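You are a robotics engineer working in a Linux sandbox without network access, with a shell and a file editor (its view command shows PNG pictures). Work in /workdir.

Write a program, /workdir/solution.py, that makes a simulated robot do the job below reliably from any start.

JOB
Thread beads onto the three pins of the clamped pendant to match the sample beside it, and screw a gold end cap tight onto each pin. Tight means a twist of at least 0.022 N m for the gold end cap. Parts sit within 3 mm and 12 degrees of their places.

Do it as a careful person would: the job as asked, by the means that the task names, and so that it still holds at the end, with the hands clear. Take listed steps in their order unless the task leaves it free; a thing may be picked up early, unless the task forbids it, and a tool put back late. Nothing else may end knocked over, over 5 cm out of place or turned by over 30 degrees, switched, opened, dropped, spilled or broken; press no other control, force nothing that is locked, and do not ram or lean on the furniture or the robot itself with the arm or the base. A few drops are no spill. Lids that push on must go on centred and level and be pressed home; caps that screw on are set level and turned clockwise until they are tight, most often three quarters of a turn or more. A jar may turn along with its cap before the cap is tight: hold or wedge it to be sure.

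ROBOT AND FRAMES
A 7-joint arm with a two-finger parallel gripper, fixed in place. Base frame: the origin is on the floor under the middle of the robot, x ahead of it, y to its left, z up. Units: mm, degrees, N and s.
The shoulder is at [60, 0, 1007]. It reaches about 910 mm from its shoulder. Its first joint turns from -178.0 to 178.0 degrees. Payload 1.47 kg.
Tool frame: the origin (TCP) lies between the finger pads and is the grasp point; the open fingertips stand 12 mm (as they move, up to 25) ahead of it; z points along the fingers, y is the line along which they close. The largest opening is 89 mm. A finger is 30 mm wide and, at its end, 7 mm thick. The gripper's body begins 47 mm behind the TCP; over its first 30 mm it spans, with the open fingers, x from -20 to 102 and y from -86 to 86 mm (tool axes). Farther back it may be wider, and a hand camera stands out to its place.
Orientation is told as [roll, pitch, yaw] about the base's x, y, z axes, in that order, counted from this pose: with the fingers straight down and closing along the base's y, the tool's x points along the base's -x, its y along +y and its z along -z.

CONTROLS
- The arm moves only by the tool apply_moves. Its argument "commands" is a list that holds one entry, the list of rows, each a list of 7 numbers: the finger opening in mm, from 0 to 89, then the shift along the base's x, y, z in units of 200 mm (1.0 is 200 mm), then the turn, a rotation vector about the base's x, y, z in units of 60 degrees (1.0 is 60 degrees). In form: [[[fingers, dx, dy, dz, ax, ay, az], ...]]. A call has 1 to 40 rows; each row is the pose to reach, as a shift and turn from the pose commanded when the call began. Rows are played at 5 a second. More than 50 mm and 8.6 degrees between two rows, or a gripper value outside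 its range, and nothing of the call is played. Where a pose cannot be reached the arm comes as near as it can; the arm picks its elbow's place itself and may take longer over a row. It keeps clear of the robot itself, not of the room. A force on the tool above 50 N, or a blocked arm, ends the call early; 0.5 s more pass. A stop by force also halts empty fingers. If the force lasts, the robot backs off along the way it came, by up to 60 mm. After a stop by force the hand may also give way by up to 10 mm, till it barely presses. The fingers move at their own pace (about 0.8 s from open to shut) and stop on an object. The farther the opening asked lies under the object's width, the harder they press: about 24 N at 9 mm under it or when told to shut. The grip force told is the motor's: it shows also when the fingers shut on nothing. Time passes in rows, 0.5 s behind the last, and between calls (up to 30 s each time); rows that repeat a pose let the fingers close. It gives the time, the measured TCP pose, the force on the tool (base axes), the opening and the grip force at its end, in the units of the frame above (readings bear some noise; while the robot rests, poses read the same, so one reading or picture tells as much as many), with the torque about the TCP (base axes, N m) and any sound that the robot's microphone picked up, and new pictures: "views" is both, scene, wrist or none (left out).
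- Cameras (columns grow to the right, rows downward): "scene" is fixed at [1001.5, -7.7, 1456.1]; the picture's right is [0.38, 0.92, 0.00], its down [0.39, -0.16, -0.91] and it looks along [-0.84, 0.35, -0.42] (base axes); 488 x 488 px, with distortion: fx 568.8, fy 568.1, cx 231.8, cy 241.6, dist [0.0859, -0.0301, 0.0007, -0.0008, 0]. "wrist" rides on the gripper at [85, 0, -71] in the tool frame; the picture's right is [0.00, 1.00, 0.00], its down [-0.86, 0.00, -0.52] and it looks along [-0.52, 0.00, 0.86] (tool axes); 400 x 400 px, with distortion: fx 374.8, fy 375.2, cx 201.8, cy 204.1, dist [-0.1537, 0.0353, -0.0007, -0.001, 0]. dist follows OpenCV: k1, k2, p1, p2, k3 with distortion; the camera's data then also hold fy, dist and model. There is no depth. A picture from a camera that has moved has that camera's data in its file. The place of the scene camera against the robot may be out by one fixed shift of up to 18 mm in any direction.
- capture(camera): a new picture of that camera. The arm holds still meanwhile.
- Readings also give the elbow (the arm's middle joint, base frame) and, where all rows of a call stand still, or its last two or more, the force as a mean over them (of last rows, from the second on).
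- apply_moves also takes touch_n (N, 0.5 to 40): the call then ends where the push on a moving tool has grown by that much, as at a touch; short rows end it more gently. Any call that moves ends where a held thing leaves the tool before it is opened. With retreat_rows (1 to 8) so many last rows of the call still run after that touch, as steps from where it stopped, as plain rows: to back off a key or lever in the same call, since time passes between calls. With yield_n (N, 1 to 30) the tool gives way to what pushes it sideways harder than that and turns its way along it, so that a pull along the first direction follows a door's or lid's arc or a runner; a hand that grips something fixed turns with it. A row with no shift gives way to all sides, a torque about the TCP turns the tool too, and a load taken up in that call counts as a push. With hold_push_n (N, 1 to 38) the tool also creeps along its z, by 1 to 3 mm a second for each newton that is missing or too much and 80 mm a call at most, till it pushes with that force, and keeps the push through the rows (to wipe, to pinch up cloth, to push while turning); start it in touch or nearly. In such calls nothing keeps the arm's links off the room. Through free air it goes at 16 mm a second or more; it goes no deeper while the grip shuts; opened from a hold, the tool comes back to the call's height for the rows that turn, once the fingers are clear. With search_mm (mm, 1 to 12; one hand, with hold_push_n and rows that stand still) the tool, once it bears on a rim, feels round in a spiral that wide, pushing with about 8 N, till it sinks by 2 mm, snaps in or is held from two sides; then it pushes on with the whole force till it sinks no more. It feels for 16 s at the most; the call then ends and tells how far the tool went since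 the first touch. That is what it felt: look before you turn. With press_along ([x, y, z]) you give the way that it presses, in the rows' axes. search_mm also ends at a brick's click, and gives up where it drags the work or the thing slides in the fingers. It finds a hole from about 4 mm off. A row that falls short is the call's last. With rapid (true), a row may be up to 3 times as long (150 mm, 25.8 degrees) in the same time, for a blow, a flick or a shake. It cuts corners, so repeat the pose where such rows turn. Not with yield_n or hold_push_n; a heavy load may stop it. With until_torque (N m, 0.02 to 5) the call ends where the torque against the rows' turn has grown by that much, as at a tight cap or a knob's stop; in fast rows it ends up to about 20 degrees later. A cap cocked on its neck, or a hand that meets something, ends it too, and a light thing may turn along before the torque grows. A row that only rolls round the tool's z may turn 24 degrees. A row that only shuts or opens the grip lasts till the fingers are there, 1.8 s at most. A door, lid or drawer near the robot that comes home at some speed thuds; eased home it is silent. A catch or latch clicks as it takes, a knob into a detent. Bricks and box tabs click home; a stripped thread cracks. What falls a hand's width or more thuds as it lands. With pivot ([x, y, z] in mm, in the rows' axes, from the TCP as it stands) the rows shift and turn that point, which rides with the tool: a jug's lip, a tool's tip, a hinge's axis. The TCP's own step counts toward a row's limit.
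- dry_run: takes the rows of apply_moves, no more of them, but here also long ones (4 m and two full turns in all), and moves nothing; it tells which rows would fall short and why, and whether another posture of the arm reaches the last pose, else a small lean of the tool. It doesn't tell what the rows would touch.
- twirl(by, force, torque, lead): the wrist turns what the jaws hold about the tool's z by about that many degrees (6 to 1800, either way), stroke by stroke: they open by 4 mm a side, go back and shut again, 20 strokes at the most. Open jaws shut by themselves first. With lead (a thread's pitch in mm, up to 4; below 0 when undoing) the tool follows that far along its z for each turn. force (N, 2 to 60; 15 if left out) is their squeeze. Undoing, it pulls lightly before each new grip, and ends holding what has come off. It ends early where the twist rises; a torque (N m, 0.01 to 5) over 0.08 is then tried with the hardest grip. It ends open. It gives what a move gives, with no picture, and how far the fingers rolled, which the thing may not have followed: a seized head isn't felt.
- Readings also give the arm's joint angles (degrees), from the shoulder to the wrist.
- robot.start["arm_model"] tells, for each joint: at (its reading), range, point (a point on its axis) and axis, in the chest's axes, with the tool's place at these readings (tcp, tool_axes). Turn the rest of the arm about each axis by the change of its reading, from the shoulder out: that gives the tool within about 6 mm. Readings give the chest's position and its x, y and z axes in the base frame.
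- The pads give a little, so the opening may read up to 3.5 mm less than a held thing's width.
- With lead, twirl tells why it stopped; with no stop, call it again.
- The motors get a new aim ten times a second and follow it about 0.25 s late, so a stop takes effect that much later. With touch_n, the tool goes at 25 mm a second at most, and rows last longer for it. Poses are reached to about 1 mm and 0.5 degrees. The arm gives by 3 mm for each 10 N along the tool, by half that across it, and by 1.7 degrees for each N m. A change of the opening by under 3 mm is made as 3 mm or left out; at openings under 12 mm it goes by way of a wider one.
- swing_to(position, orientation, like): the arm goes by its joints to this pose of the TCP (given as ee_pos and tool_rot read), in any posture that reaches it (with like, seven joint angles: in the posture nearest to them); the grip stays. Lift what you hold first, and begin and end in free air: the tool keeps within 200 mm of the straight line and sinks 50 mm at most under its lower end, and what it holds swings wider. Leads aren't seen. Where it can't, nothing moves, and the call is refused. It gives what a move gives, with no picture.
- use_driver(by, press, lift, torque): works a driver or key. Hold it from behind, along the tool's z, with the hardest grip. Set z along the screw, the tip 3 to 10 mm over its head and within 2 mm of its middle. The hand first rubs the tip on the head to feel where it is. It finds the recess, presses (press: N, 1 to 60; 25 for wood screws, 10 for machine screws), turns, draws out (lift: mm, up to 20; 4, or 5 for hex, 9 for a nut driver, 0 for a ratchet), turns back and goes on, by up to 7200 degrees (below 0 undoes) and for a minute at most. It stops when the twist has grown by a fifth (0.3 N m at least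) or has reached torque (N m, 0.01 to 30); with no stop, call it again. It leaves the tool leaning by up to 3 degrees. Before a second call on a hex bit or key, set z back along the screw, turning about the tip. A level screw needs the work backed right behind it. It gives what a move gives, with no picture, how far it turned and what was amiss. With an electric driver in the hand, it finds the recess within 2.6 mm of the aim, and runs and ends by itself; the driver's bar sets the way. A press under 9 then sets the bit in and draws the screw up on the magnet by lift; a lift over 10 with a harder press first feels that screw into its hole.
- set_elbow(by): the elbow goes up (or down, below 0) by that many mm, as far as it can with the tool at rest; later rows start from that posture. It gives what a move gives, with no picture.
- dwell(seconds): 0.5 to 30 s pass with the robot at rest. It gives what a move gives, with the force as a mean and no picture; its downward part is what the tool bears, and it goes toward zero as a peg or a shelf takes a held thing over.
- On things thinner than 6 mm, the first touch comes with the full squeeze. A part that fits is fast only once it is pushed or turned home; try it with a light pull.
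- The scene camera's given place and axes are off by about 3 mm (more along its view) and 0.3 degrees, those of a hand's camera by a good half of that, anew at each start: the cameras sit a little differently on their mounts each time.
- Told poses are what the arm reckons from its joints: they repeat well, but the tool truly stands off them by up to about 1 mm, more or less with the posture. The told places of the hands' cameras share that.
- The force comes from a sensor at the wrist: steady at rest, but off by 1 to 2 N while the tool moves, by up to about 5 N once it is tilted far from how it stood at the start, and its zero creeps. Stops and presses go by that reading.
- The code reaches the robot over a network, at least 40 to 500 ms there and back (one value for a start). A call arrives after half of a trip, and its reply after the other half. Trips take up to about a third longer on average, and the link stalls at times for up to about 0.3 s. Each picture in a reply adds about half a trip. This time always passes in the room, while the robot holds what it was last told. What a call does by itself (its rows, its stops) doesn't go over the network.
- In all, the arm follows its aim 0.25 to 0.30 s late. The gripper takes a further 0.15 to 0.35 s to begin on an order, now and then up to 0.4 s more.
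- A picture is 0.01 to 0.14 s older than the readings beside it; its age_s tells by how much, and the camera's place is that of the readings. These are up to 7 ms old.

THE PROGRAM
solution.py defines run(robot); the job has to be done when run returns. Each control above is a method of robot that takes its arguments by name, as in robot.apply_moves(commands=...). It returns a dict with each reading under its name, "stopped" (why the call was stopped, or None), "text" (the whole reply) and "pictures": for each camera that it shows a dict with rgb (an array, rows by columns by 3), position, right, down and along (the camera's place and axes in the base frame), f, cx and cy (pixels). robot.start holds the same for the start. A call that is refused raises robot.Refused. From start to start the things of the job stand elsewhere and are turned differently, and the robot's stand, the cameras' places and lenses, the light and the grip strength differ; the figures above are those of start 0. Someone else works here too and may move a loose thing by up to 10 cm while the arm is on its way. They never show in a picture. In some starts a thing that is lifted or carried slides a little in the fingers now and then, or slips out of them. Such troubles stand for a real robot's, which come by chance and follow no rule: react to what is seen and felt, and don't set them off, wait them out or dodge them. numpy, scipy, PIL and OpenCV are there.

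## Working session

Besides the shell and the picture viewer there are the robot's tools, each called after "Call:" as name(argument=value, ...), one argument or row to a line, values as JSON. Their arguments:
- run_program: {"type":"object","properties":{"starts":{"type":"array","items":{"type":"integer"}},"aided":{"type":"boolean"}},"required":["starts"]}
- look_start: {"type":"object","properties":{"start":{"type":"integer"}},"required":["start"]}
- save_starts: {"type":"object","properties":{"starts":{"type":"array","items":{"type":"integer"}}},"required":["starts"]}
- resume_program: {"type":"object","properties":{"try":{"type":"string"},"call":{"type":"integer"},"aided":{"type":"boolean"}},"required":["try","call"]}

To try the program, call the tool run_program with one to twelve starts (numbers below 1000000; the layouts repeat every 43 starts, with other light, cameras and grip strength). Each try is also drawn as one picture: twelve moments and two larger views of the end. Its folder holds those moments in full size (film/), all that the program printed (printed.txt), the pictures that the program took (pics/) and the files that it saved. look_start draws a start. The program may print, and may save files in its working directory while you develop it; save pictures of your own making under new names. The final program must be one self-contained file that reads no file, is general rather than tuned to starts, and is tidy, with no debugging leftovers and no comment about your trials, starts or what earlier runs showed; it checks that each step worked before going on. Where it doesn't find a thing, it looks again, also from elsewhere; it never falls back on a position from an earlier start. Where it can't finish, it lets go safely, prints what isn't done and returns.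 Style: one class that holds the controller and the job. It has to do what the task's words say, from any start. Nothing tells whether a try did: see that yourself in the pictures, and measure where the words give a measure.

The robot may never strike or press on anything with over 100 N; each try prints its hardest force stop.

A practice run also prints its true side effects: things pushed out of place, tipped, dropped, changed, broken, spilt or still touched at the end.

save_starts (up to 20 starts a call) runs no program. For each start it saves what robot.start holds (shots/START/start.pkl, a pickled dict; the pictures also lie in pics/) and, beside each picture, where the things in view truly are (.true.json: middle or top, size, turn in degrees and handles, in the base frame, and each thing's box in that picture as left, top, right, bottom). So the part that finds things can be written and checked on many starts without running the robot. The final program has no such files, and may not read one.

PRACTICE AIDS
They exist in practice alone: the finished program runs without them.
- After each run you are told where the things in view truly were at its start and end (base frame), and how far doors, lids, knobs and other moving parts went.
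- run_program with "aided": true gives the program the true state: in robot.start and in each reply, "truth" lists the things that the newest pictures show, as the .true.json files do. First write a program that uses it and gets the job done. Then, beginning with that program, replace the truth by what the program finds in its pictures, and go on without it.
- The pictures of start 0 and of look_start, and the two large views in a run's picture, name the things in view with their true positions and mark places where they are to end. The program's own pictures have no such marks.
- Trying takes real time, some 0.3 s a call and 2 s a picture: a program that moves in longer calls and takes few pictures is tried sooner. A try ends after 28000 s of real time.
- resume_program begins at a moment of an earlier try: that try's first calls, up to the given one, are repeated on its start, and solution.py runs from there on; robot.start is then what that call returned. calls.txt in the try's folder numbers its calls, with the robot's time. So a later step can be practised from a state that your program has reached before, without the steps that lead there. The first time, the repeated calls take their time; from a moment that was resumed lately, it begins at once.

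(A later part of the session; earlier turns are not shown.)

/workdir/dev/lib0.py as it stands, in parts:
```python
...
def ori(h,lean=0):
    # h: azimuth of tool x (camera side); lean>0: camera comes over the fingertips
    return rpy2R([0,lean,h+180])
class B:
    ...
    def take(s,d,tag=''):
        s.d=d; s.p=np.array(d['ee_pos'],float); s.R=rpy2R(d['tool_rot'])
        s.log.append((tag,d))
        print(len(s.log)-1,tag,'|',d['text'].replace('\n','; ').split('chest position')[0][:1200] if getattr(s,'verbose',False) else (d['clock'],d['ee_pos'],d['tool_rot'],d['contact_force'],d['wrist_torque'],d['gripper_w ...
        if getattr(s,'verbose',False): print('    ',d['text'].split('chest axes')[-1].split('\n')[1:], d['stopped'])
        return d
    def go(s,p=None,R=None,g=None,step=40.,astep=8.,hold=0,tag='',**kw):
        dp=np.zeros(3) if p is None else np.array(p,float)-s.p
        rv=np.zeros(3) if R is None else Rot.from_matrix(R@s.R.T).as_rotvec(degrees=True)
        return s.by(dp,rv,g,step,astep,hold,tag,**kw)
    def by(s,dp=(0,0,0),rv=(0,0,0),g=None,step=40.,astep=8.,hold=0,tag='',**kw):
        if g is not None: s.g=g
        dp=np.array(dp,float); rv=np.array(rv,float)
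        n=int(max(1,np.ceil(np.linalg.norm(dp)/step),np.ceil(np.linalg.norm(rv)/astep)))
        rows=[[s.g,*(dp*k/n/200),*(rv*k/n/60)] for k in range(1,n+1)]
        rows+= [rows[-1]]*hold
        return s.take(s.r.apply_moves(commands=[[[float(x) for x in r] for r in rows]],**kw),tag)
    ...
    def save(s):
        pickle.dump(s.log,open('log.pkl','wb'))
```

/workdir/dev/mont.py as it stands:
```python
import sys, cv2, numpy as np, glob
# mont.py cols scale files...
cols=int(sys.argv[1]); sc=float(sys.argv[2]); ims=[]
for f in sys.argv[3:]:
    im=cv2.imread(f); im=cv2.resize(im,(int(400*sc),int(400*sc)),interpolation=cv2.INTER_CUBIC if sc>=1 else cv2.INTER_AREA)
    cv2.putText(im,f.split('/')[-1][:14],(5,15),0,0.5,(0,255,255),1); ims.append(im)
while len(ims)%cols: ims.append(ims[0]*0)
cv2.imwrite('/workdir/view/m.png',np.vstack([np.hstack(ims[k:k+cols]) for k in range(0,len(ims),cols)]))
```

View /workdir/view/m.png

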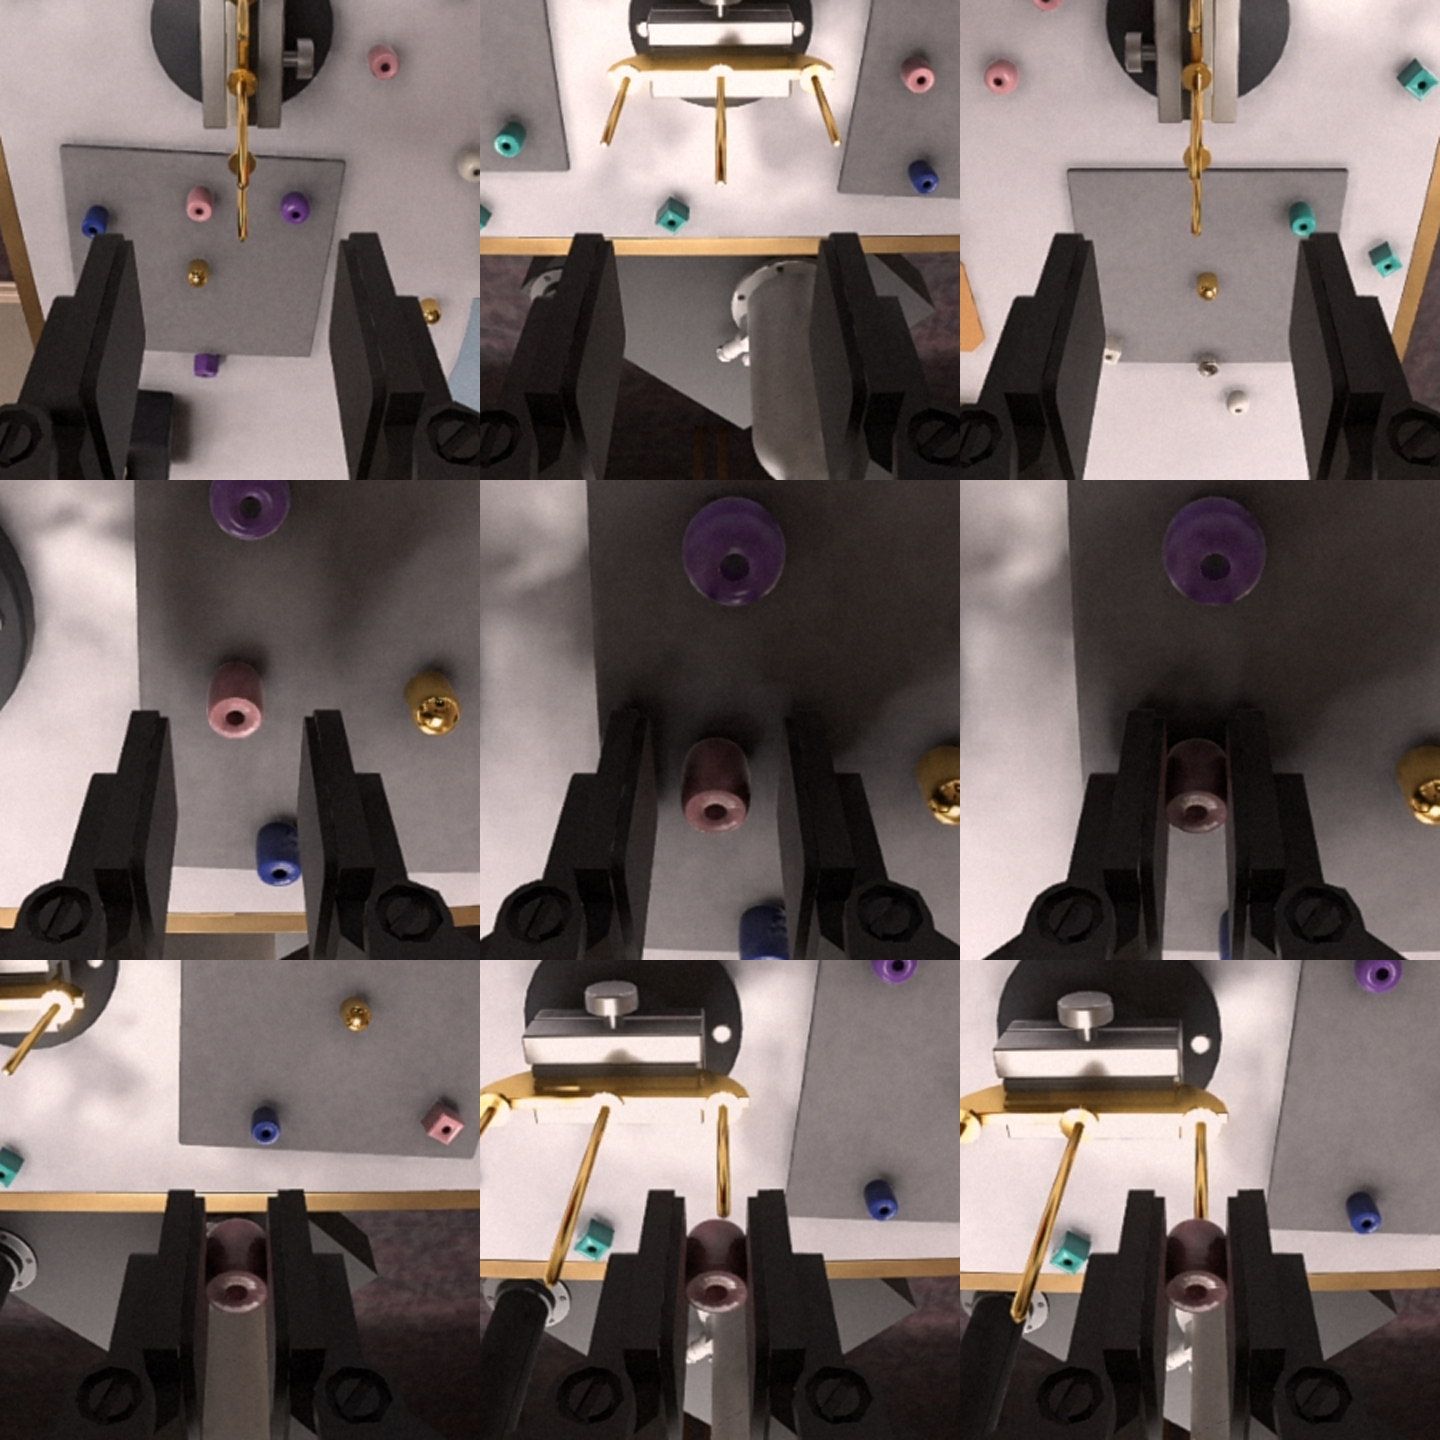

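```bash
cd /workdir; cat > dev/e4.py <<'E'
def run(robot):
    b=B(robot)
    L=np.array([293.4,288.9,1058.6])
    u=np.array([0.707,0.707,0]); v=np.array([0.707,-0.707,0])
    b.by([0,0,3])
    for off in (0*u,1*u,-1*u,1*v,-1*v,2*u,-2*u,2*v,-2*v,3*u,-3*v):
        b.go(L+[0,0,26+4]+off,hold=1,tag='over %s'%off)
        b.by([0,0,-22],step=2,touch_n=8,tag='   down')
        b.by(hold=2,tag='   rest')
        b.by([0,0,1093-b.p[2]],step=5,tag='   up')
    b.by(hold=1,views='wrist')
    b.save()
E
cat dev/lib0.py dev/e4.py > solution.py
```

```text
(no output)
```

Call:
resume_program(
  try="runs/007_start0",
  call=20,
)

```text
start 0: the program ran to its end; ended at 104 s after 46 calls; force stops 0; side effects: bead is still touched; picture: runs/008_start0/film.png
truly, at the start (base frame, mm): pink barrel bead middle [320.0, 232.0, 952.0], turned -29.0 degrees; teal cube bead middle [95.0, 334.0, 946.0], turned 38.0 degrees; white round bead middle [408.0, 348.0, 947.0], turned -165.0 degrees; silver ribbed bead middle [107.0, 467.0, 949.0], turned -78.0 degrees; purple hexagonal bead middle [412.0, 138.0, 949.0], turned 162.0 degrees; pink round bead middle [319.0, 397.0, 947.0], turned -4.0 degrees; blue barrel bead middle [288.0, 183.0, 952.0], turned -40.0 degrees; white cube bead middle [163.0, 501.0, 951.0], turned 158.0 degrees; pink barrel bead middle [327.0, 349.0, 947.0], turned -70.0 degrees; teal cube bead middle [176.0, 256.0, 946.0], turned 142.0 degrees; white round bead middle [61.0, 484.0, 947.0], turned 3.0 degrees; gold end cap middle [157.0, 419.0, 952.0], turned -45.0 degrees; gold end cap middle [480.0, 269.0, 947.0], turned 170.0 degrees; gold end cap middle [353.0, 195.0, 952.0], turned -49.0 degrees; sample pendant stand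 middle [426.0, 42.0, 1014.0], turned -51.0 degrees; pink cube bead middle [348.0, 124.0, 951.0], turned -29.0 degrees
truly, at the end (base frame, mm): pink barrel bead middle [291.0, 292.0, 1075.0], turned -25.0 degrees; teal cube bead middle [95.0, 334.0, 946.0], turned 38.0 degrees; white round bead middle [408.0, 348.0, 947.0], turned -165.0 degrees; silver ribbed bead middle [107.0, 467.0, 949.0], turned -78.0 degrees; purple hexagonal bead middle [412.0, 138.0, 949.0], turned 162.0 degrees; pink round bead middle [319.0, 397.0, 947.0], turned -4.0 degrees; blue barrel bead middle [288.0, 183.0, 952.0], turned -40.0 degrees; white cube bead middle [163.0, 501.0, 951.0], turned 158.0 degrees; pink barrel bead middle [327.0, 349.0, 947.0], turned -70.0 degrees; teal cube bead middle [176.0, 256.0, 946.0], turned 142.0 degrees; white round bead middle [61.0, 484.0, 947.0], turned 3.0 degrees; gold end cap middle [157.0, 419.0, 952.0], turned -45.0 degrees; gold end cap middle [480.0, 269.0, 947.0], turned 170.0 degrees; gold end cap middle [353.0, 195.0, 952.0], turned -49.0 degrees; purple round bead middle [357.0, 265.0, 952.0], turned -29.0 degrees; flocked bead board middle [353.0, 195.0, 942.0], turned -49.0 degrees
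, [-0.1, 0.0, 0.4], [0.01, -0.02, -0.01], 12.8, 23.9, None)
31    down | (83.3, [294.7, 287.5, 1066.6], [0.2, 0.1, -134.9], [-0.2, 0.1, 0.4], [0.03, -0.01, -0.01], 12.8, 24.1, None)
32    rest | (84.6, [294.8, 287.6, 1066.8], [0.2, 0.2, -134.9], [-0.2, -0.1, 0.4], [0.02, -0.03, -0.01], 12.8, 23.7, None)
33    up | (86.5, [295.0, 287.2, 1092.5], [0.2, 0.2, -134.9], [0.0, 0.0, 0.2], [0.01, -0.01, -0.02], 12.8, 24.1, None)
34 over [-1.414  1.414 -0.   ] | (87.5, [292.0, 290.3, 1088.8], [0.2, 0.2, -134.9], [-0.2, -0.1, 0.4], [0.03, -0.05, -0.01], 12.8, 23.9, None)
35    down | (89.5, [292.0, 290.3, 1083.7], [0.2, 0.2, -134.9], [-0.3, -0.3, 1.1], [0.03, -0.04, -0.01], 12.8, 24.3, "stopped in row 7: the force on the tool changed by as much as was asked; the commanded pose now lies on the row's line, as far along as the tool got")
36    rest | (90.7, [292.0, 290.3, 1083.7], [0.2, 0.2, -134.9], [-0.1, -0.2, 0.6], [0.03, -0.03, 0.0], 12.8, 24.1, None)
37    up | (91.8, [291.8, 290.1, 1092.5], [0.2, 0.1, -134.9], [-0.2, -0.1, 0.3], [0.03, -0.04, -0.02], 12.8, 24.2, None)
38 over [2.121 2.121 0.   ] | (92.9, [295.7, 291.2, 1089.4], [0.2, 0.2, -134.9], [-0.2, 0.0, 0.4], [0.01, -0.03, -0.01], 12.8, 23.6, None)
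39    down | (94.8, [295.6, 291.2, 1083.6], [0.2, 0.1, -134.9], [-0.3, -0.2, 1.0], [0.01, -0.03, -0.01], 12.8, 23.2, "stopped in row 7: the force on the tool changed by as much as was asked; the commanded pose now lies on the row's line, as far along as the tool got")
40    rest | (96.1, [295.7, 291.2, 1083.7], [0.2, 0.2, -134.9], [-0.3, 0.0, 0.6], [0.01, -0.04, -0.01], 12.8, 23.4, None)
41    up | (97.2, [295.6, 291.1, 1092.5], [0.2, 0.1, -134.9], [-0.1, 0.2, 0.4], [-0.01, -0.03, -0.01], 12.8, 23.7, None)
42 over [-2.121  2.121 -0.   ] | (98.2, [291.1, 291.5, 1088.9], [0.2, 0.2, -134.9], [0.0, -0.1, 0.5], [0.03, -0.01, -0.01], 12.8, 23.8, None)
43    down | (100.2, [291.0, 291.6, 1083.7], [0.2, 0.2, -134.9], [-0.2, -0.1, 1.1], [0.0, -0.03, 0.0], 12.8, 23.9, "stopped in row 7: the force on the tool changed by as much as was asked; the commanded pose now lies on the row's line, as far along as the tool got")
44    rest | (101.5, [291.0, 291.6, 1083.7], [0.2, 0.2, -134.9], [-0.3, -0.1, 0.9], [0.0, -0.04, -0.01], 12.8, 24.3, None)
45    up | (102.5, [290.9, 291.3, 1092.8], [0.2, 0.2, -134.9], [-0.1, -0.1, 0.5], [0.01, -0.03, -0.01], 12.8, 23.7, None)
46  | (103.6, [290.9, 291.3, 1092.7], [0.2, 0.2, -134.9], [-0.1, -0.1, 0.4], [0.02, -0.02, -0.01], 12.8, 23.9, None)
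```

```bash
cd /workdir; cut -c1-150 runs/008_start0/printed.txt | head -34
```

```text
0  | (35.9, [292.3, 288.9, 1090.5], [0.2, 0.1, -134.9], [0.0, 0.0, 0.0], [0.01, -0.01, 0.0], 12.8, 23.4, None)
1  | (36.8, [292.6, 288.6, 1094.0], [0.2, 0.2, -134.9], [0.1, 0.1, -0.2], [0.0, 0.01, -0.01], 12.8, 23.7, None)
2 over [0. 0. 0.] | (37.9, [294.1, 289.2, 1088.7], [0.2, 0.2, -134.9], [0.2, 0.0, -0.1], [0.0, 0.01, -0.01], 12.8, 23.7, None)
3    down | (40.8, [293.7, 288.9, 1066.0], [0.2, 0.1, -134.9], [0.1, -0.1, 0.1], [0.02, 0.0, 0.0], 12.8, 23.2, None)
4    rest | (42.1, [293.7, 289.0, 1066.2], [0.2, 0.2, -134.9], [0.1, 0.0, 0.1], [0.01, 0.01, 0.0], 12.8, 24.2, None)
5    up | (43.9, [293.6, 288.6, 1093.5], [0.2, 0.2, -134.9], [0.1, 0.1, 0.0], [0.0, 0.0, -0.01], 12.8, 23.9, None)
6 over [0.707 0.707 0.   ] | (45.0, [294.3, 290.2, 1088.5], [0.2, 0.2, -134.9], [0.1, 0.0, 0.0], [0.01, 0.01, 0.0], 12.8, 24.0, None)
7    down | (47.0, [294.4, 290.3, 1083.7], [0.2, 0.2, -134.9], [-0.1, -0.1, 0.5], [0.01, -0.01, -0.01], 12.8, 24.7, "stopped in row 6: the force on th
8    rest | (48.2, [294.4, 290.3, 1083.7], [0.2, 0.2, -134.9], [0.0, 0.0, 0.3], [0.01, 0.0, -0.01], 12.8, 23.9, None)
9    up | (49.3, [294.1, 289.5, 1092.4], [0.2, 0.2, -134.9], [0.0, 0.0, 0.0], [0.01, 0.0, -0.01], 12.8, 23.7, None)
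10 over [-0.707 -0.707 -0.   ] | (50.3, [292.4, 288.5, 1089.1], [0.2, 0.2, -134.9], [0.0, 0.0, 0.1], [0.0, 0.0, -0.01], 12.8, 23.6, None)
11    down | (53.2, [293.4, 288.6, 1067.5], [0.3, 0.2, -135.0], [2.8, -0.8, 1.1], [0.01, -0.07, -0.01], 12.8, 24.0, None)
12    rest | (54.4, [293.4, 288.6, 1067.3], [0.3, 0.2, -135.0], [2.8, -0.8, 0.8], [0.02, -0.07, -0.01], 12.8, 23.5, None)
13    up | (56.3, [292.1, 288.6, 1092.9], [0.2, 0.2, -134.9], [0.1, 0.0, 0.0], [0.01, 0.01, -0.02], 12.8, 23.7, None)
14 over [ 0.707 -0.707  0.   ] | (57.3, [294.3, 287.8, 1088.2], [0.2, 0.1, -134.9], [0.1, -0.1, 0.1], [0.02, 0.01, -0.01], 12.8, 24.2, None)
15    down | (60.2, [294.3, 288.6, 1066.1], [0.2, 0.1, -134.9], [0.0, -0.1, 0.0], [0.02, -0.01, -0.02], 12.8, 24.2, None)
16    rest | (61.5, [294.3, 288.7, 1066.4], [0.2, 0.2, -134.9], [0.0, -0.2, 0.1], [0.04, 0.0, -0.01], 12.8, 23.8, None)
17    up | (63.3, [294.5, 288.2, 1093.0], [0.2, 0.1, -134.9], [0.0, 0.0, 0.0], [0.01, -0.01, -0.01], 12.8, 23.7, None)
18 over [-0.707  0.707 -0.   ] | (64.4, [292.9, 289.9, 1089.1], [0.2, 0.2, -134.9], [0.1, -0.2, 0.0], [0.03, 0.0, -0.01], 12.8, 23.6, None)
19    down | (66.3, [293.0, 289.5, 1083.7], [0.2, 0.2, -134.9], [-0.2, -0.3, 0.6], [0.02, -0.03, -0.01], 12.8, 24.0, "stopped in row 6: the force on t
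20    rest | (67.6, [293.0, 289.5, 1083.7], [0.2, 0.2, -134.9], [-0.1, -0.2, 0.5], [0.02, -0.03, -0.01], 12.8, 23.5, None)
21    up | (68.6, [292.8, 289.6, 1093.1], [0.2, 0.2, -134.9], [-0.3, -0.1, 0.0], [0.02, -0.04, -0.02], 12.8, 24.1, None)
22 over [1.414 1.414 0.   ] | (69.7, [294.9, 290.6, 1088.6], [0.2, 0.2, -135.0], [-0.2, 0.0, 0.1], [0.01, -0.03, -0.01], 12.8, 23.1, None)
23    down | (71.6, [294.6, 290.7, 1083.8], [0.2, 0.2, -134.9], [-0.2, -0.2, 0.7], [0.01, -0.01, -0.01], 12.8, 24.0, "stopped in row 6: the force on t
24    rest | (72.9, [294.7, 290.7, 1083.8], [0.2, 0.2, -134.9], [-0.1, -0.1, 0.4], [0.02, -0.01, -0.01], 12.8, 23.3, None)
25    up | (74.0, [294.6, 290.5, 1092.7], [0.2, 0.2, -134.9], [-0.2, 0.1, 0.5], [-0.01, -0.04, -0.01], 12.8, 23.9, None)
26 over [-1.414 -1.414 -0.   ] | (75.0, [292.0, 287.5, 1088.8], [0.2, 0.2, -134.9], [0.0, -0.2, 0.1], [0.04, -0.01, -0.01], 12.8, 24.0, None)
27    down | (77.0, [292.0, 287.8, 1083.9], [0.2, 0.2, -134.9], [0.0, -0.2, 0.9], [0.04, 0.0, -0.01], 12.8, 24.4, "stopped in row 7: the force on the 
28    rest | (78.3, [292.0, 287.8, 1083.9], [0.2, 0.2, -134.9], [0.0, 0.0, 0.6], [0.02, -0.01, -0.01], 12.8, 23.8, None)
29    up | (79.4, [292.1, 287.6, 1093.0], [0.2, 0.2, -134.9], [0.0, 0.0, 0.3], [0.01, -0.01, -0.01], 12.8, 23.7, None)
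30 over [ 1.414 -1.414  0.   ] | (80.5, [294.0, 286.8, 1088.4], [0.2, 0.1, -134.9], [-0.1, 0.0, 0.4], [0.01, -0.02, -0.01], 12.8, 23.9, None)
31    down | (83.3, [294.7, 287.5, 1066.6], [0.2, 0.1, -134.9], [-0.2, 0.1, 0.4], [0.03, -0.01, -0.01], 12.8, 24.1, None)
32    rest | (84.6, [294.8, 287.6, 1066.8], [0.2, 0.2, -134.9], [-0.2, -0.1, 0.4], [0.02, -0.03, -0.01], 12.8, 23.7, None)
33    up | (86.5, [295.0, 287.2, 1092.5], [0.2, 0.2, -134.9], [0.0, 0.0, 0.2], [0.01, -0.01, -0.02], 12.8, 24.1, None)
```

```bash
cd /workdir; cat > dev/e5.py <<'E'
def run(robot):
    b=B(robot)
    L=np.array([294.2,288.2,1057.7])
    def thread(tag,hb=26,off=(0,0,0)):
        b.go(L+[0,0,hb+4]+np.array(off),ori(45),hold=1,tag='over',views='wrist')
        d=b.by([0,0,-14],step=2,touch_n=5,tag='   down')
        if d['stopped']:
            b.verbose=True
            d=b.by(hold=2,hold_push_n=4,search_mm=3,tag='search')
            b.verbose=False
        d=b.by([0,0,-45],step=4,touch_n=3,tag='   seat',views='wrist')
        b.by(g=22,hold=2,tag='open')
        b.by([0,0,1125-b.p[2]],views='wrist',tag='up')
    thread('barrel')
    b.go([176,256,1125],ori(52),g=26)
    b.go([176,256,966],hold=1,views='wrist')
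    b.go(g=0,hold=1,tag='shut')
    b.by([0,0,160],tag='lift')
    thread('cube',off=(2,1.5,0))
    b.go([408,348,1125],ori(45),g=26)
    b.go([408,348,966],hold=1,views='wrist')
    b.go(g=9,hold=1,tag='shut')
    b.by([0,0,160],tag='lift')
    thread('round')
    b.go([353,195,1125],ori(45),g=26)
    b.go([353,195,972],hold=1,views='wrist')
    b.go(g=0,hold=1,tag='shut')
    b.by([0,0,160],tag='lift')
    b.go(L+[0,0,27+4],ori(45),hold=1,tag='over',views='wrist')
    b.verbose=True
    d=b.by([0,0,-14],step=1.5,touch_n=3,tag='   down',views='wrist')
    b.save()
E
cat dev/lib0.py dev/e5.py > solution.py
```

```text
(no output)
```

Call:
resume_program(
  try="runs/007_start0",
  call=20,
)

```text
start 0: the program ran to its end; ended at 90 s after 30 calls; force stops 0; side effects: pendant end2 is still touched; picture: runs/009_start0/film.png
truly, at the start (base frame, mm): pink barrel bead middle [320.0, 232.0, 952.0], turned -29.0 degrees; teal cube bead middle [95.0, 334.0, 946.0], turned 38.0 degrees; white round bead middle [408.0, 348.0, 947.0], turned -165.0 degrees; silver ribbed bead middle [107.0, 467.0, 949.0], turned -78.0 degrees; purple hexagonal bead middle [412.0, 138.0, 949.0], turned 162.0 degrees; pink round bead middle [319.0, 397.0, 947.0], turned -4.0 degrees; blue barrel bead middle [288.0, 183.0, 952.0], turned -40.0 degrees; white cube bead middle [163.0, 501.0, 951.0], turned 158.0 degrees; pink barrel bead middle [327.0, 349.0, 947.0], turned -70.0 degrees; teal cube bead middle [176.0, 256.0, 946.0], turned 142.0 degrees; white round bead middle [61.0, 484.0, 947.0], turned 3.0 degrees; gold end cap middle [157.0, 419.0, 952.0], turned -45.0 degrees; gold end cap middle [480.0, 269.0, 947.0], turned 170.0 degrees; gold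 end cap middle [353.0, 195.0, 952.0], turned -49.0 degrees; sample pendant stand middle [426.0, 42.0, 1014.0], turned -51.0 degrees; pink cube bead middle [348.0, 124.0, 951.0], turned -29.0 degrees
truly, at the end (base frame, mm): pink barrel bead middle [293.0, 289.0, 1017.0], turned -17.0 degrees; teal cube bead middle [95.0, 334.0, 946.0], turned 38.0 degrees; white round bead middle [294.0, 288.0, 1045.0], turned -159.0 degrees; silver ribbed bead middle [107.0, 467.0, 949.0], turned -78.0 degrees; purple hexagonal bead middle [412.0, 138.0, 949.0], turned 162.0 degrees; pink round bead middle [319.0, 397.0, 947.0], turned -4.0 degrees; blue barrel bead middle [288.0, 183.0, 952.0], turned -40.0 degrees; white cube bead middle [163.0, 501.0, 951.0], turned 158.0 degrees; pink barrel bead middle [327.0, 349.0, 947.0], turned -70.0 degrees; teal cube bead middle [295.0, 289.0, 1031.0], turned 136.0 degrees; white round bead middle [61.0, 484.0, 947.0], turned 3.0 degrees; gold end cap middle [157.0, 419.0, 952.0], turned -45.0 degrees; gold end cap middle [480.0, 269.0, 947.0], turned 170.0 degrees; gold end cap middle [294.0, 288.0, 1061.0], turned -49.0 degrees; purple round bead middle [357.0, 265.0, 952.0], turned -29.0 degrees; flocked bead board middle [353.0, 195.0, 942.0], turned -49.0 degrees
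truly, parts that move: bench scale tare button slides from 0 (shut) to 2 (open) mm: -0 at the start, -0 to -0 on the way, -0 at the end
1, 0.0], [0.02, -0.01, -0.02], 21.6, 0.0, None)
16  | (66.3, [408.1, 348.2, 1124.6], [0.0, 0.2, -135.0], [0.0, -0.1, 0.2], [0.03, -0.01, -0.01], 25.6, 0.1, None)
17  | (68.8, [408.7, 348.2, 965.8], [0.0, 0.2, -135.1], [0.0, -0.2, 0.1], [0.04, -0.02, -0.01], 25.6, 0.0, None)
18 shut | (70.3, [408.6, 348.3, 965.9], [0.0, 0.2, -135.1], [-0.1, -0.2, 0.2], [0.04, -0.02, -0.01], 14.8, 12.2, None)
19 lift | (71.8, [408.2, 348.3, 1125.5], [0.0, 0.1, -135.0], [0.0, 0.1, -0.4], [0.0, -0.02, -0.01], 14.8, 12.3, None)
20 over | (73.5, [294.2, 287.7, 1088.2], [0.0, 0.2, -135.0], [0.0, 0.1, 0.2], [0.0, -0.01, -0.02], 14.8, 12.2, None)
21    down | (75.6, [294.5, 288.5, 1074.1], [0.0, 0.2, -135.1], [-0.1, -0.2, 0.3], [0.03, -0.02, -0.01], 14.8, 11.9, None)
22    seat | (77.1, [294.5, 288.8, 1063.4], [0.0, 0.2, -135.0], [0.0, 0.0, 0.6], [0.0, -0.01, -0.01], 14.4, 11.8, "stopped in row 5: the force on the tool changed by as much as was asked; the commanded pose now lies on the row's line, as far along as the tool got")
23 open | (78.9, [294.3, 288.4, 1063.5], [0.0, 0.2, -135.0], [0.0, 0.1, 0.4], [-0.01, -0.01, -0.01], 22.0, 0.0, None)
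24 up | (79.9, [294.6, 287.3, 1124.8], [0.0, 0.2, -135.1], [0.1, 0.2, 0.2], [-0.01, 0.0, -0.01], 22.0, 0.0, None)
25  | (81.2, [352.4, 195.7, 1125.1], [0.0, -0.2, -134.9], [-0.3, 0.3, 0.4], [-0.02, -0.06, -0.02], 25.9, 0.0, None)
26  | (82.9, [353.4, 195.0, 972.4], [0.1, -0.3, -135.0], [-0.1, -0.1, 0.3], [0.04, -0.02, -0.01], 25.9, 0.1, None)
27 shut | (84.6, [353.4, 195.0, 972.4], [0.1, -0.2, -135.0], [0.0, -0.2, 0.4], [0.05, -0.01, -0.01], 12.4, 23.4, None)
28 lift | (86.1, [353.2, 195.2, 1132.2], [0.1, -0.2, -135.0], [-0.4, -0.2, 0.0], [0.04, -0.06, -0.01], 12.4, 23.7, None)
29 over | (87.6, [294.3, 288.1, 1088.4], [-0.1, -0.2, -134.7], [-0.1, 0.1, 0.1], [0.0, -0.03, -0.01], 12.4, 24.0, None)
30    down | clock: 89.7; ee_pos: [294.7, 288.6, 1081.6]; tool_rot: [-0.1, -0.2, -134.7]; contact_force: [-0.1, 0.3, 0.7]; wrist_torque: [0.02, -0.05, -0.01]; gripper_width: 12.4; gripper_force: 24.1; joint angles: [63.4, -20.8, -10.2, 118.5, -3.5, 82.2, 9.1]; elbow: [42.9, -54.2, 1299.0]; joints allow a turn about the tool's z of: [180.0, -240.0]; 
     ["stopped in row 7: the force on the tool changed by as much as was asked; the commanded pose now lies on the row's line, as far along as the tool got"] stopped in row 7: the force on the tool changed by as much as was asked; the commanded pose now lies on the row's line, as far along as the tool got
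```

```bash
cd /workdir; cut -c1-150 runs/009_start0/printed.txt | head -19; grep -A1 search runs/009_start0/printed.txt | cut -c1-700; tail -3 runs/009_start0/calls.txt; python3 dev/mont.py 4 0.9 $(ls runs/009_start0/pics/*wrist.png | tail -12)
```

```text
0  | (35.9, [292.3, 288.9, 1090.5], [0.2, 0.1, -134.9], [0.0, 0.0, 0.0], [0.01, -0.01, 0.0], 12.8, 23.4, None)
1 over | (37.0, [294.9, 287.7, 1088.2], [0.2, 0.2, -134.9], [0.1, 0.0, 0.0], [0.0, 0.0, -0.01], 12.8, 23.7, None)
2    down | (39.2, [294.8, 287.9, 1074.1], [0.2, 0.2, -134.9], [0.0, 0.1, 0.0], [-0.01, 0.0, -0.01], 12.8, 23.6, None)
3    seat | (41.7, [295.0, 288.1, 1048.2], [0.1, 0.2, -134.9], [0.3, -0.6, 0.8], [0.05, 0.04, 0.0], 12.8, 23.7, "stopped in row 9: the force on the to
4 open | (43.4, [297.0, 286.1, 1048.6], [-0.1, 0.2, -135.1], [4.6, -4.1, 0.1], [0.14, 0.12, -0.01], 20.9, 0.1, None)
5 up | (44.7, [294.0, 287.9, 1125.1], [0.1, 0.2, -134.9], [0.0, -0.1, 0.1], [0.01, 0.0, -0.01], 22.0, 0.1, None)
6  | (46.2, [176.4, 255.8, 1124.5], [0.2, 0.1, -128.1], [-0.2, -0.4, -0.1], [0.06, -0.02, 0.0], 25.9, 0.0, None)
7  | (47.8, [175.7, 256.9, 969.5], [-0.1, 1.6, -128.2], [-1.9, -3.0, 6.3], [0.75, -0.57, -0.05], 25.9, 0.1, None)
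8 shut | (49.6, [175.3, 256.6, 969.6], [-0.1, 1.4, -128.2], [-2.2, -3.7, 6.5], [0.74, -0.59, -0.07], 18.4, 23.9, None)
9 lift | (51.0, [176.0, 255.8, 1125.0], [0.0, -0.6, -128.1], [0.1, -0.1, 0.0], [0.02, 0.0, -0.01], 18.4, 23.6, None)
10 over | (52.7, [297.3, 290.6, 1088.7], [0.0, 0.4, -135.1], [0.1, 0.2, 0.0], [-0.01, 0.0, -0.01], 18.4, 24.3, None)
11    down | (54.2, [296.0, 289.9, 1086.4], [0.1, 0.3, -135.0], [-0.5, -0.6, -0.3], [0.0, 0.0, -0.01], 18.4, 24.1, "stopped in row 4: the force on the
12 search | clock: 60.0; ee_pos: [295.7, 289.6, 1054.7]; tool_rot: [0.1, 0.4, -135.0]; contact_force: [0.1, -0.1, 0.5]; mean force: [-0.43, -0.66, 0.9
     ['stopped in row 3: it sank and bears again, or is held from two sides; the commanded pose is now the measured one'] stopped in row 3: it sank an
13    seat | (61.1, [295.8, 289.7, 1054.7], [0.1, 0.4, -135.0], [0.0, -0.1, 0.8], [0.02, 0.0, -0.01], 18.4, 24.1, "stopped in row 2: the force on the 
14 open | (62.8, [295.8, 289.6, 1054.8], [0.0, 0.4, -135.0], [0.3, -0.7, 0.3], [0.05, 0.0, -0.01], 21.2, 0.0, None)
15 up | (64.1, [295.3, 289.6, 1125.2], [0.1, 0.5, -135.1], [0.0, -0.1, 0.0], [0.02, -0.01, -0.02], 21.6, 0.0, None)
16  | (66.3, [408.1, 348.2, 1124.6], [0.0, 0.2, -135.0], [0.0, -0.1, 0.2], [0.03, -0.01, -0.01], 25.6, 0.1, None)
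17  | (68.8, [408.7, 348.2, 965.8], [0.0, 0.2, -135.1], [0.0, -0.2, 0.1], [0.04, -0.02, -0.01], 25.6, 0.0, None)
12 search | clock: 60.0; ee_pos: [295.7, 289.6, 1054.7]; tool_rot: [0.1, 0.4, -135.0]; contact_force: [0.1, -0.1, 0.5]; mean force: [-0.43, -0.66, 0.98]; wrist_torque: [0.02, -0.01, -0.01]; gripper_width: 18.4; gripper_force: 24.4; joint angles: [65.5, -21.4, -12.1, 123.3, -4.6, 77.3, 10.3]; elbow: [45.0, -57.9, 1298.9]; joints allow a turn about the tool's z of: [170.0, -240.0]; the tool went since the first touch: [-0.2, -0.2, -23.1]; 
     ['stopped in row 3: it sank and bears again, or is held from two sides; the commanded pose is now the measured one'] stopped in row 3: it sank and bears again, or is held from two sides; the commanded pose is now the measured one
48 86.1 s apply_moves
49 87.6 s apply_moves
50 89.7 s apply_moves
```

View /workdir/view/m.png

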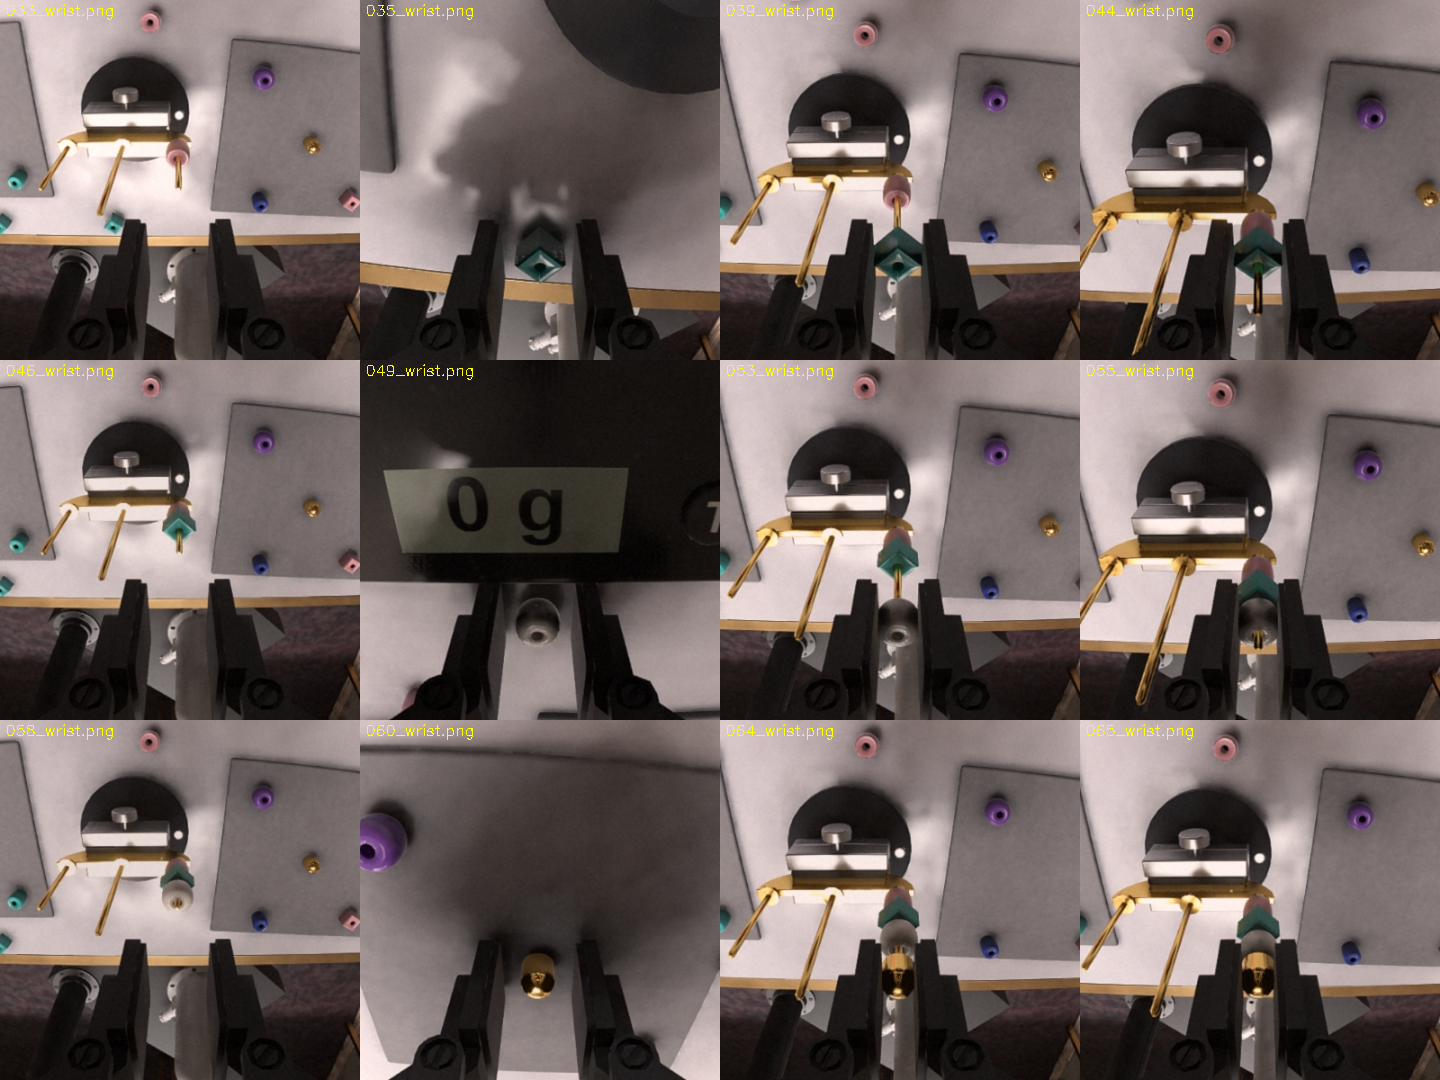

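```bash
cd /workdir; cat > dev/e6.py <<'E'
def run(robot):
    b=B(robot); b.g=0
    b.verbose=True
    for k in range(2):
        b.take(robot.twirl(by=720,force=15,torque=0.03,lead=1.0),'twirl')
        print(b.d['text'])
    b.g=22
    b.by(hold=1,views='wrist')
    b.save()
E
cat dev/lib0.py dev/e6.py > solution.py
```

```text
(no output)
```

Call:
resume_program(
  try="runs/009_start0",
  call=50,
  aided=true,
)

```text
start 0: the program ran to its end; ended at 166 s after 3 calls; force stops 0; side effects: none; picture: runs/010_start0/film.png
truly, at the start (base frame, mm): pink barrel bead middle [320.0, 232.0, 952.0], turned -29.0 degrees; teal cube bead middle [95.0, 334.0, 946.0], turned 38.0 degrees; white round bead middle [408.0, 348.0, 947.0], turned -165.0 degrees; silver ribbed bead middle [107.0, 467.0, 949.0], turned -78.0 degrees; purple hexagonal bead middle [412.0, 138.0, 949.0], turned 162.0 degrees; pink round bead middle [319.0, 397.0, 947.0], turned -4.0 degrees; blue barrel bead middle [288.0, 183.0, 952.0], turned -40.0 degrees; white cube bead middle [163.0, 501.0, 951.0], turned 158.0 degrees; pink barrel bead middle [327.0, 349.0, 947.0], turned -70.0 degrees; teal cube bead middle [176.0, 256.0, 946.0], turned 142.0 degrees; white round bead middle [61.0, 484.0, 947.0], turned 3.0 degrees; gold end cap middle [157.0, 419.0, 952.0], turned -45.0 degrees; gold end cap middle [480.0, 269.0, 947.0], turned 170.0 degrees; gold end cap middle [353.0, 195.0, 952.0], turned -49.0 degrees; sample pendant stand middle [426.0, 42.0, 1014.0], turned -51.0 degrees; pink cube bead middle [348.0, 124.0, 951.0], turned -29.0 degrees
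truly, at the end (base frame, mm): pink barrel bead middle [293.0, 289.0, 1017.0], turned -17.0 degrees; teal cube bead middle [95.0, 334.0, 946.0], turned 38.0 degrees; white round bead middle [294.0, 288.0, 1045.0], turned -159.0 degrees; silver ribbed bead middle [107.0, 467.0, 949.0], turned -78.0 degrees; purple hexagonal bead middle [412.0, 138.0, 949.0], turned 162.0 degrees; pink round bead middle [319.0, 397.0, 947.0], turned -4.0 degrees; blue barrel bead middle [288.0, 183.0, 952.0], turned -40.0 degrees; white cube bead middle [163.0, 501.0, 951.0], turned 158.0 degrees; pink barrel bead middle [327.0, 349.0, 947.0], turned -70.0 degrees; teal cube bead middle [295.0, 289.0, 1031.0], turned 136.0 degrees; white round bead middle [61.0, 484.0, 947.0], turned 3.0 degrees; gold end cap middle [157.0, 419.0, 952.0], turned -45.0 degrees; gold end cap middle [480.0, 269.0, 947.0], turned 170.0 degrees; gold end cap middle [294.0, 288.0, 1059.0], turned -43.0 degrees; purple round bead middle [357.0, 265.0, 952.0], turned -29.0 degrees; flocked bead board middle [353.0, 195.0, 942.0], turned -49.0 degrees
truly, parts that move: bench scale tare button slides from 0 (shut) to 2 (open) mm: -0 at the start, -0 to -0 on the way, -0 at the end
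0  | (89.7, [294.6, 288.9, 1081.5], [-0.1, -0.2, -134.7], [-0.1, 0.3, 0.7], [0.02, -0.05, -0.01], 12.4, 24.2, "stopped in row 7: the force on the tool changed by as much as was asked; the commanded pose now lies on the row's line, as far along as the tool got")
1 twirl | clock: 138.1; ee_pos: [294.1, 288.0, 1080.7]; tool_rot: [-0.9, 0.1, -135.1]; contact_force: [0.0, 0.1, 0.6]; mean force: [0.09, 0.06, 0.69]; wrist_torque: [-0.01, -0.01, 0.0]; gripper_width: 19.6; gripper_force: 0.1; joint angles: [37.5, -21.4, 10.4, 119.1, 4.7, 81.8, 1.6]; elbow: [8.1, -27.8, 1298.9]; 
     ['fingers rolled: 720.0', 'strokes: 6'] None
clock: 138.1
ee_pos: [294.1, 288.0, 1080.7]
tool_rot: [-0.9, 0.1, -135.1]
contact_force: [0.0, 0.1, 0.6]
mean force: [0.09, 0.06, 0.69]
wrist_torque: [-0.01, -0.01, 0.0]
gripper_width: 19.6
gripper_force: 0.1
joint angles: [37.5, -21.4, 10.4, 119.1, 4.7, 81.8, 1.6]
elbow: [8.1, -27.8, 1298.9]
chest position: [-0.2, 0.0, 1007.0]
chest axes: [[1.0, 0.0, 0.0], [0.0, 1.0, 0.0], [0.0, 0.0, 1.0]]
fingers rolled: 720.0
strokes: 6
2 twirl | clock: 164.9; ee_pos: [293.9, 288.3, 1080.4]; tool_rot: [0.2, -1.2, 115.7]; contact_force: [0.0, 0.1, 0.7]; mean force: [-0.08, 0.08, 0.76]; wrist_torque: [0.0, -0.02, 0.0]; gripper_width: 20.0; gripper_force: 0.0; joint angles: [14.8, -24.5, 28.0, 119.0, 12.5, 83.0, 103.3]; elbow: [-23.1, 3.9, 1292.8]; 
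     ['fingers rolled: 301.0', 'strokes: 4', 'stopped: the twist at the wrist rose to the torque asked for'] the twist at the wrist rose to the torque asked for
clock: 164.9
ee_pos: [293.9, 288.3, 1080.4]
tool_rot: [0.2, -1.2, 115.7]
contact_force: [0.0, 0.1, 0.7]
mean force: [-0.08, 0.08, 0.76]
wrist_torque: [0.0, -0.02, 0.0]
gripper_width: 20.0
gripper_force: 0.0
joint angles: [14.8, -24.5, 28.0, 119.0, 12.5, 83.0, 103.3]
elbow: [-23.1, 3.9, 1292.8]
chest position: [-0.2, 0.0, 1007.0]
chest axes: [[1.0, 0.0, 0.0], [0.0, 1.0, 0.0], [0.0, 0.0, 1.0]]
fingers rolled: 301.0
strokes: 4
stopped: the twist at the wrist rose to the torque asked for
3  | clock: 165.9; ee_pos: [293.9, 288.2, 1080.4]; tool_rot: [0.2, -1.2, 115.7]; contact_force: [0.0, 0.0, 0.8]; mean force: [-0.01, 0.06, 0.73]; wrist_torque: [0.0, -0.02, 0.0]; gripper_width: 20.0; gripper_force: 0.0; joint angles: [14.8, -24.5, 28.0, 119.0, 12.5, 83.0, 103.3]; elbow: [-23.1, 3.9, 1292.8]; joints allow a turn about the tool's z of: [90.0, -300.0]; 
     [] None
```

```bash
cd /workdir; cat > dev/e7.py <<'E'
def run(robot):
    b=B(robot); b.g=0
    def cap():
        t=[t for t in b.d.get('truth',[]) if 'cap' in t['name'] and t['centre'][2]>1000]
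        return [(x['centre'],x['yaw'],x['tilt'],x['foot_top_z']) for x in t]
    print(cap())
    tot=0
    for stroke in range(5):
        for k in range(4 if stroke==0 else 8):
            b.by(rv=[0,0,-30],astep=15,hold=0,tag='turn %d'%(tot+30),views='wrist' if k%4==3 else 'none'); tot+=30
            print('      ',cap(), [l for l in b.d['text'].split('\n') if 'sound' in l or 'heard' in l])
        b.by(g=20,tag='open')
        b.by(rv=[0,0,120],astep=20); b.by(rv=[0,0,120],astep=20,views='wrist')
        print('      ',cap())
        b.by(g=0,tag='shut')
    b.save()
E
cat dev/lib0.py dev/e7.py > solution.py
```

```text
(no output)
```

Call:
resume_program(
  try="runs/009_start0",
  call=50,
  aided=true,
)

```text
start 0: the program ran to its end; ended at 162 s after 56 calls; force stops 0; side effects: pendant end2 is still touched; picture: runs/011_start0/film.png
truly, at the start (base frame, mm): pink barrel bead middle [320.0, 232.0, 952.0], turned -29.0 degrees; teal cube bead middle [95.0, 334.0, 946.0], turned 38.0 degrees; white round bead middle [408.0, 348.0, 947.0], turned -165.0 degrees; silver ribbed bead middle [107.0, 467.0, 949.0], turned -78.0 degrees; purple hexagonal bead middle [412.0, 138.0, 949.0], turned 162.0 degrees; pink round bead middle [319.0, 397.0, 947.0], turned -4.0 degrees; blue barrel bead middle [288.0, 183.0, 952.0], turned -40.0 degrees; white cube bead middle [163.0, 501.0, 951.0], turned 158.0 degrees; pink barrel bead middle [327.0, 349.0, 947.0], turned -70.0 degrees; teal cube bead middle [176.0, 256.0, 946.0], turned 142.0 degrees; white round bead middle [61.0, 484.0, 947.0], turned 3.0 degrees; gold end cap middle [157.0, 419.0, 952.0], turned -45.0 degrees; gold end cap middle [480.0, 269.0, 947.0], turned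 170.0 degrees; gold end cap middle [353.0, 195.0, 952.0], turned -49.0 degrees; sample pendant stand middle [426.0, 42.0, 1014.0], turned -51.0 degrees; pink cube bead middle [348.0, 124.0, 951.0], turned -29.0 degrees
truly, at the end (base frame, mm): pink barrel bead middle [293.0, 289.0, 1017.0], turned -17.0 degrees; teal cube bead middle [95.0, 334.0, 946.0], turned 38.0 degrees; white round bead middle [294.0, 288.0, 1045.0], turned -159.0 degrees; silver ribbed bead middle [107.0, 467.0, 949.0], turned -78.0 degrees; purple hexagonal bead middle [412.0, 138.0, 949.0], turned 162.0 degrees; pink round bead middle [319.0, 397.0, 947.0], turned -4.0 degrees; blue barrel bead middle [288.0, 183.0, 952.0], turned -40.0 degrees; white cube bead middle [163.0, 501.0, 951.0], turned 158.0 degrees; pink barrel bead middle [327.0, 349.0, 947.0], turned -70.0 degrees; teal cube bead middle [295.0, 289.0, 1031.0], turned 136.0 degrees; white round bead middle [61.0, 484.0, 947.0], turned 3.0 degrees; gold end cap middle [157.0, 419.0, 952.0], turned -45.0 degrees; gold end cap middle [480.0, 269.0, 947.0], turned 170.0 degrees; gold end cap middle [294.0, 289.0, 1059.0], turned -49.0 degrees; purple round bead middle [357.0, 265.0, 952.0], turned -29.0 degrees; flocked bead board middle [353.0, 195.0, 942.0], turned -49.0 degrees
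05.0], [0.2, -0.1, 0.5], [0.03, 0.02, -0.01], 19.6, 0.0, None)
42  | (143.4, [294.3, 288.6, 1081.3], [-0.2, -0.1, -134.7], [0.1, 0.2, 0.6], [-0.02, 0.0, -0.01], 19.6, 0.1, None)
43  | (145.3, [294.2, 287.9, 1081.8], [-0.2, 0.1, -14.8], [0.0, -0.1, 0.7], [0.02, -0.01, -0.01], 19.6, 0.1, None)
       [([294.0, 288.0, 1060.0], -171.0, 0, [1052.0, 1067.0])]
44 shut | (146.7, [294.2, 288.1, 1081.7], [-0.2, 0.1, -14.8], [0.1, 0.4, 0.6], [0.01, -0.02, 0.0], 12.4, 24.1, None)
45 turn 870 | (147.8, [294.2, 287.9, 1081.6], [-0.2, 0.1, -45.1], [-0.3, 0.0, 0.5], [0.0, 0.01, 0.0], 12.4, 24.3, None)
       [([294.0, 288.0, 1060.0], 158.0, 0, [1052.0, 1067.0])] []
46 turn 900 | (148.8, [294.1, 287.9, 1081.5], [-0.3, -0.1, -75.1], [-1.7, -3.5, 2.0], [-0.08, 0.02, 0.0], 12.4, 23.9, None)
       [([294.0, 289.0, 1060.0], 128.0, 0, [1052.0, 1067.0])] []
47 turn 930 | (149.9, [294.0, 288.0, 1081.3], [-0.3, -0.2, -105.2], [-1.7, -2.8, 1.2], [-0.04, 0.0, 0.0], 12.4, 23.6, None)
       [([294.0, 289.0, 1060.0], 98.0, 0, [1052.0, 1067.0])] []
48 turn 960 | (151.0, [293.9, 288.0, 1081.2], [-0.2, -0.3, -135.0], [-1.4, -2.7, 0.8], [-0.04, 0.0, -0.01], 12.4, 24.5, None)
       [([294.0, 289.0, 1060.0], 68.0, 0, [1052.0, 1067.0])] []
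49 turn 990 | (152.2, [293.8, 288.1, 1081.2], [-0.2, -0.3, -165.1], [-1.2, -2.2, 0.7], [-0.07, 0.0, -0.01], 12.4, 24.3, None)
       [([294.0, 289.0, 1059.0], 38.0, 0, [1052.0, 1067.0])] []
50 turn 1020 | (153.2, [293.6, 288.3, 1081.1], [0.0, 0.0, 165.2], [-2.9, 0.7, 0.7], [0.03, 0.07, -0.01], 12.4, 23.7, None)
       [([294.0, 289.0, 1059.0], 9.0, 0, [1052.0, 1067.0])] []
51 turn 1050 | (154.3, [293.8, 288.4, 1081.1], [0.0, -0.2, 135.0], [-2.9, 1.1, 0.7], [0.01, 0.03, -0.01], 12.4, 23.4, None)
       [([294.0, 288.0, 1059.0], -21.0, 0, [1052.0, 1067.0])] []
52 turn 1080 | (155.3, [294.0, 288.4, 1081.0], [0.1, 0.0, 105.3], [-2.7, 0.4, 1.2], [-0.03, 0.06, 0.1], 12.4, 24.0, None)
       [([294.0, 288.0, 1059.0], -49.0, 0, [1052.0, 1067.0])] []
53 open | (156.7, [294.5, 287.9, 1082.0], [-0.3, 0.2, 105.2], [0.0, 0.2, 0.7], [-0.03, -0.01, 0.0], 20.3, 0.0, None)
54  | (158.5, [295.0, 287.8, 1081.5], [-0.3, 0.0, -134.7], [0.0, 0.0, 0.8], [0.01, -0.02, 0.0], 20.3, 0.1, None)
55  | (160.4, [295.0, 288.4, 1081.9], [0.0, 0.0, -14.6], [0.2, 0.1, 0.6], [-0.01, 0.0, -0.01], 20.3, 0.1, None)
       [([294.0, 288.0, 1059.0], -49.0, 0, [1052.0, 1067.0])]
56 shut | (161.7, [294.5, 287.9, 1081.8], [0.0, 0.0, -14.8], [-0.3, -0.6, 0.7], [-0.03, -0.02, 0.0], 12.4, 24.2, None)
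```

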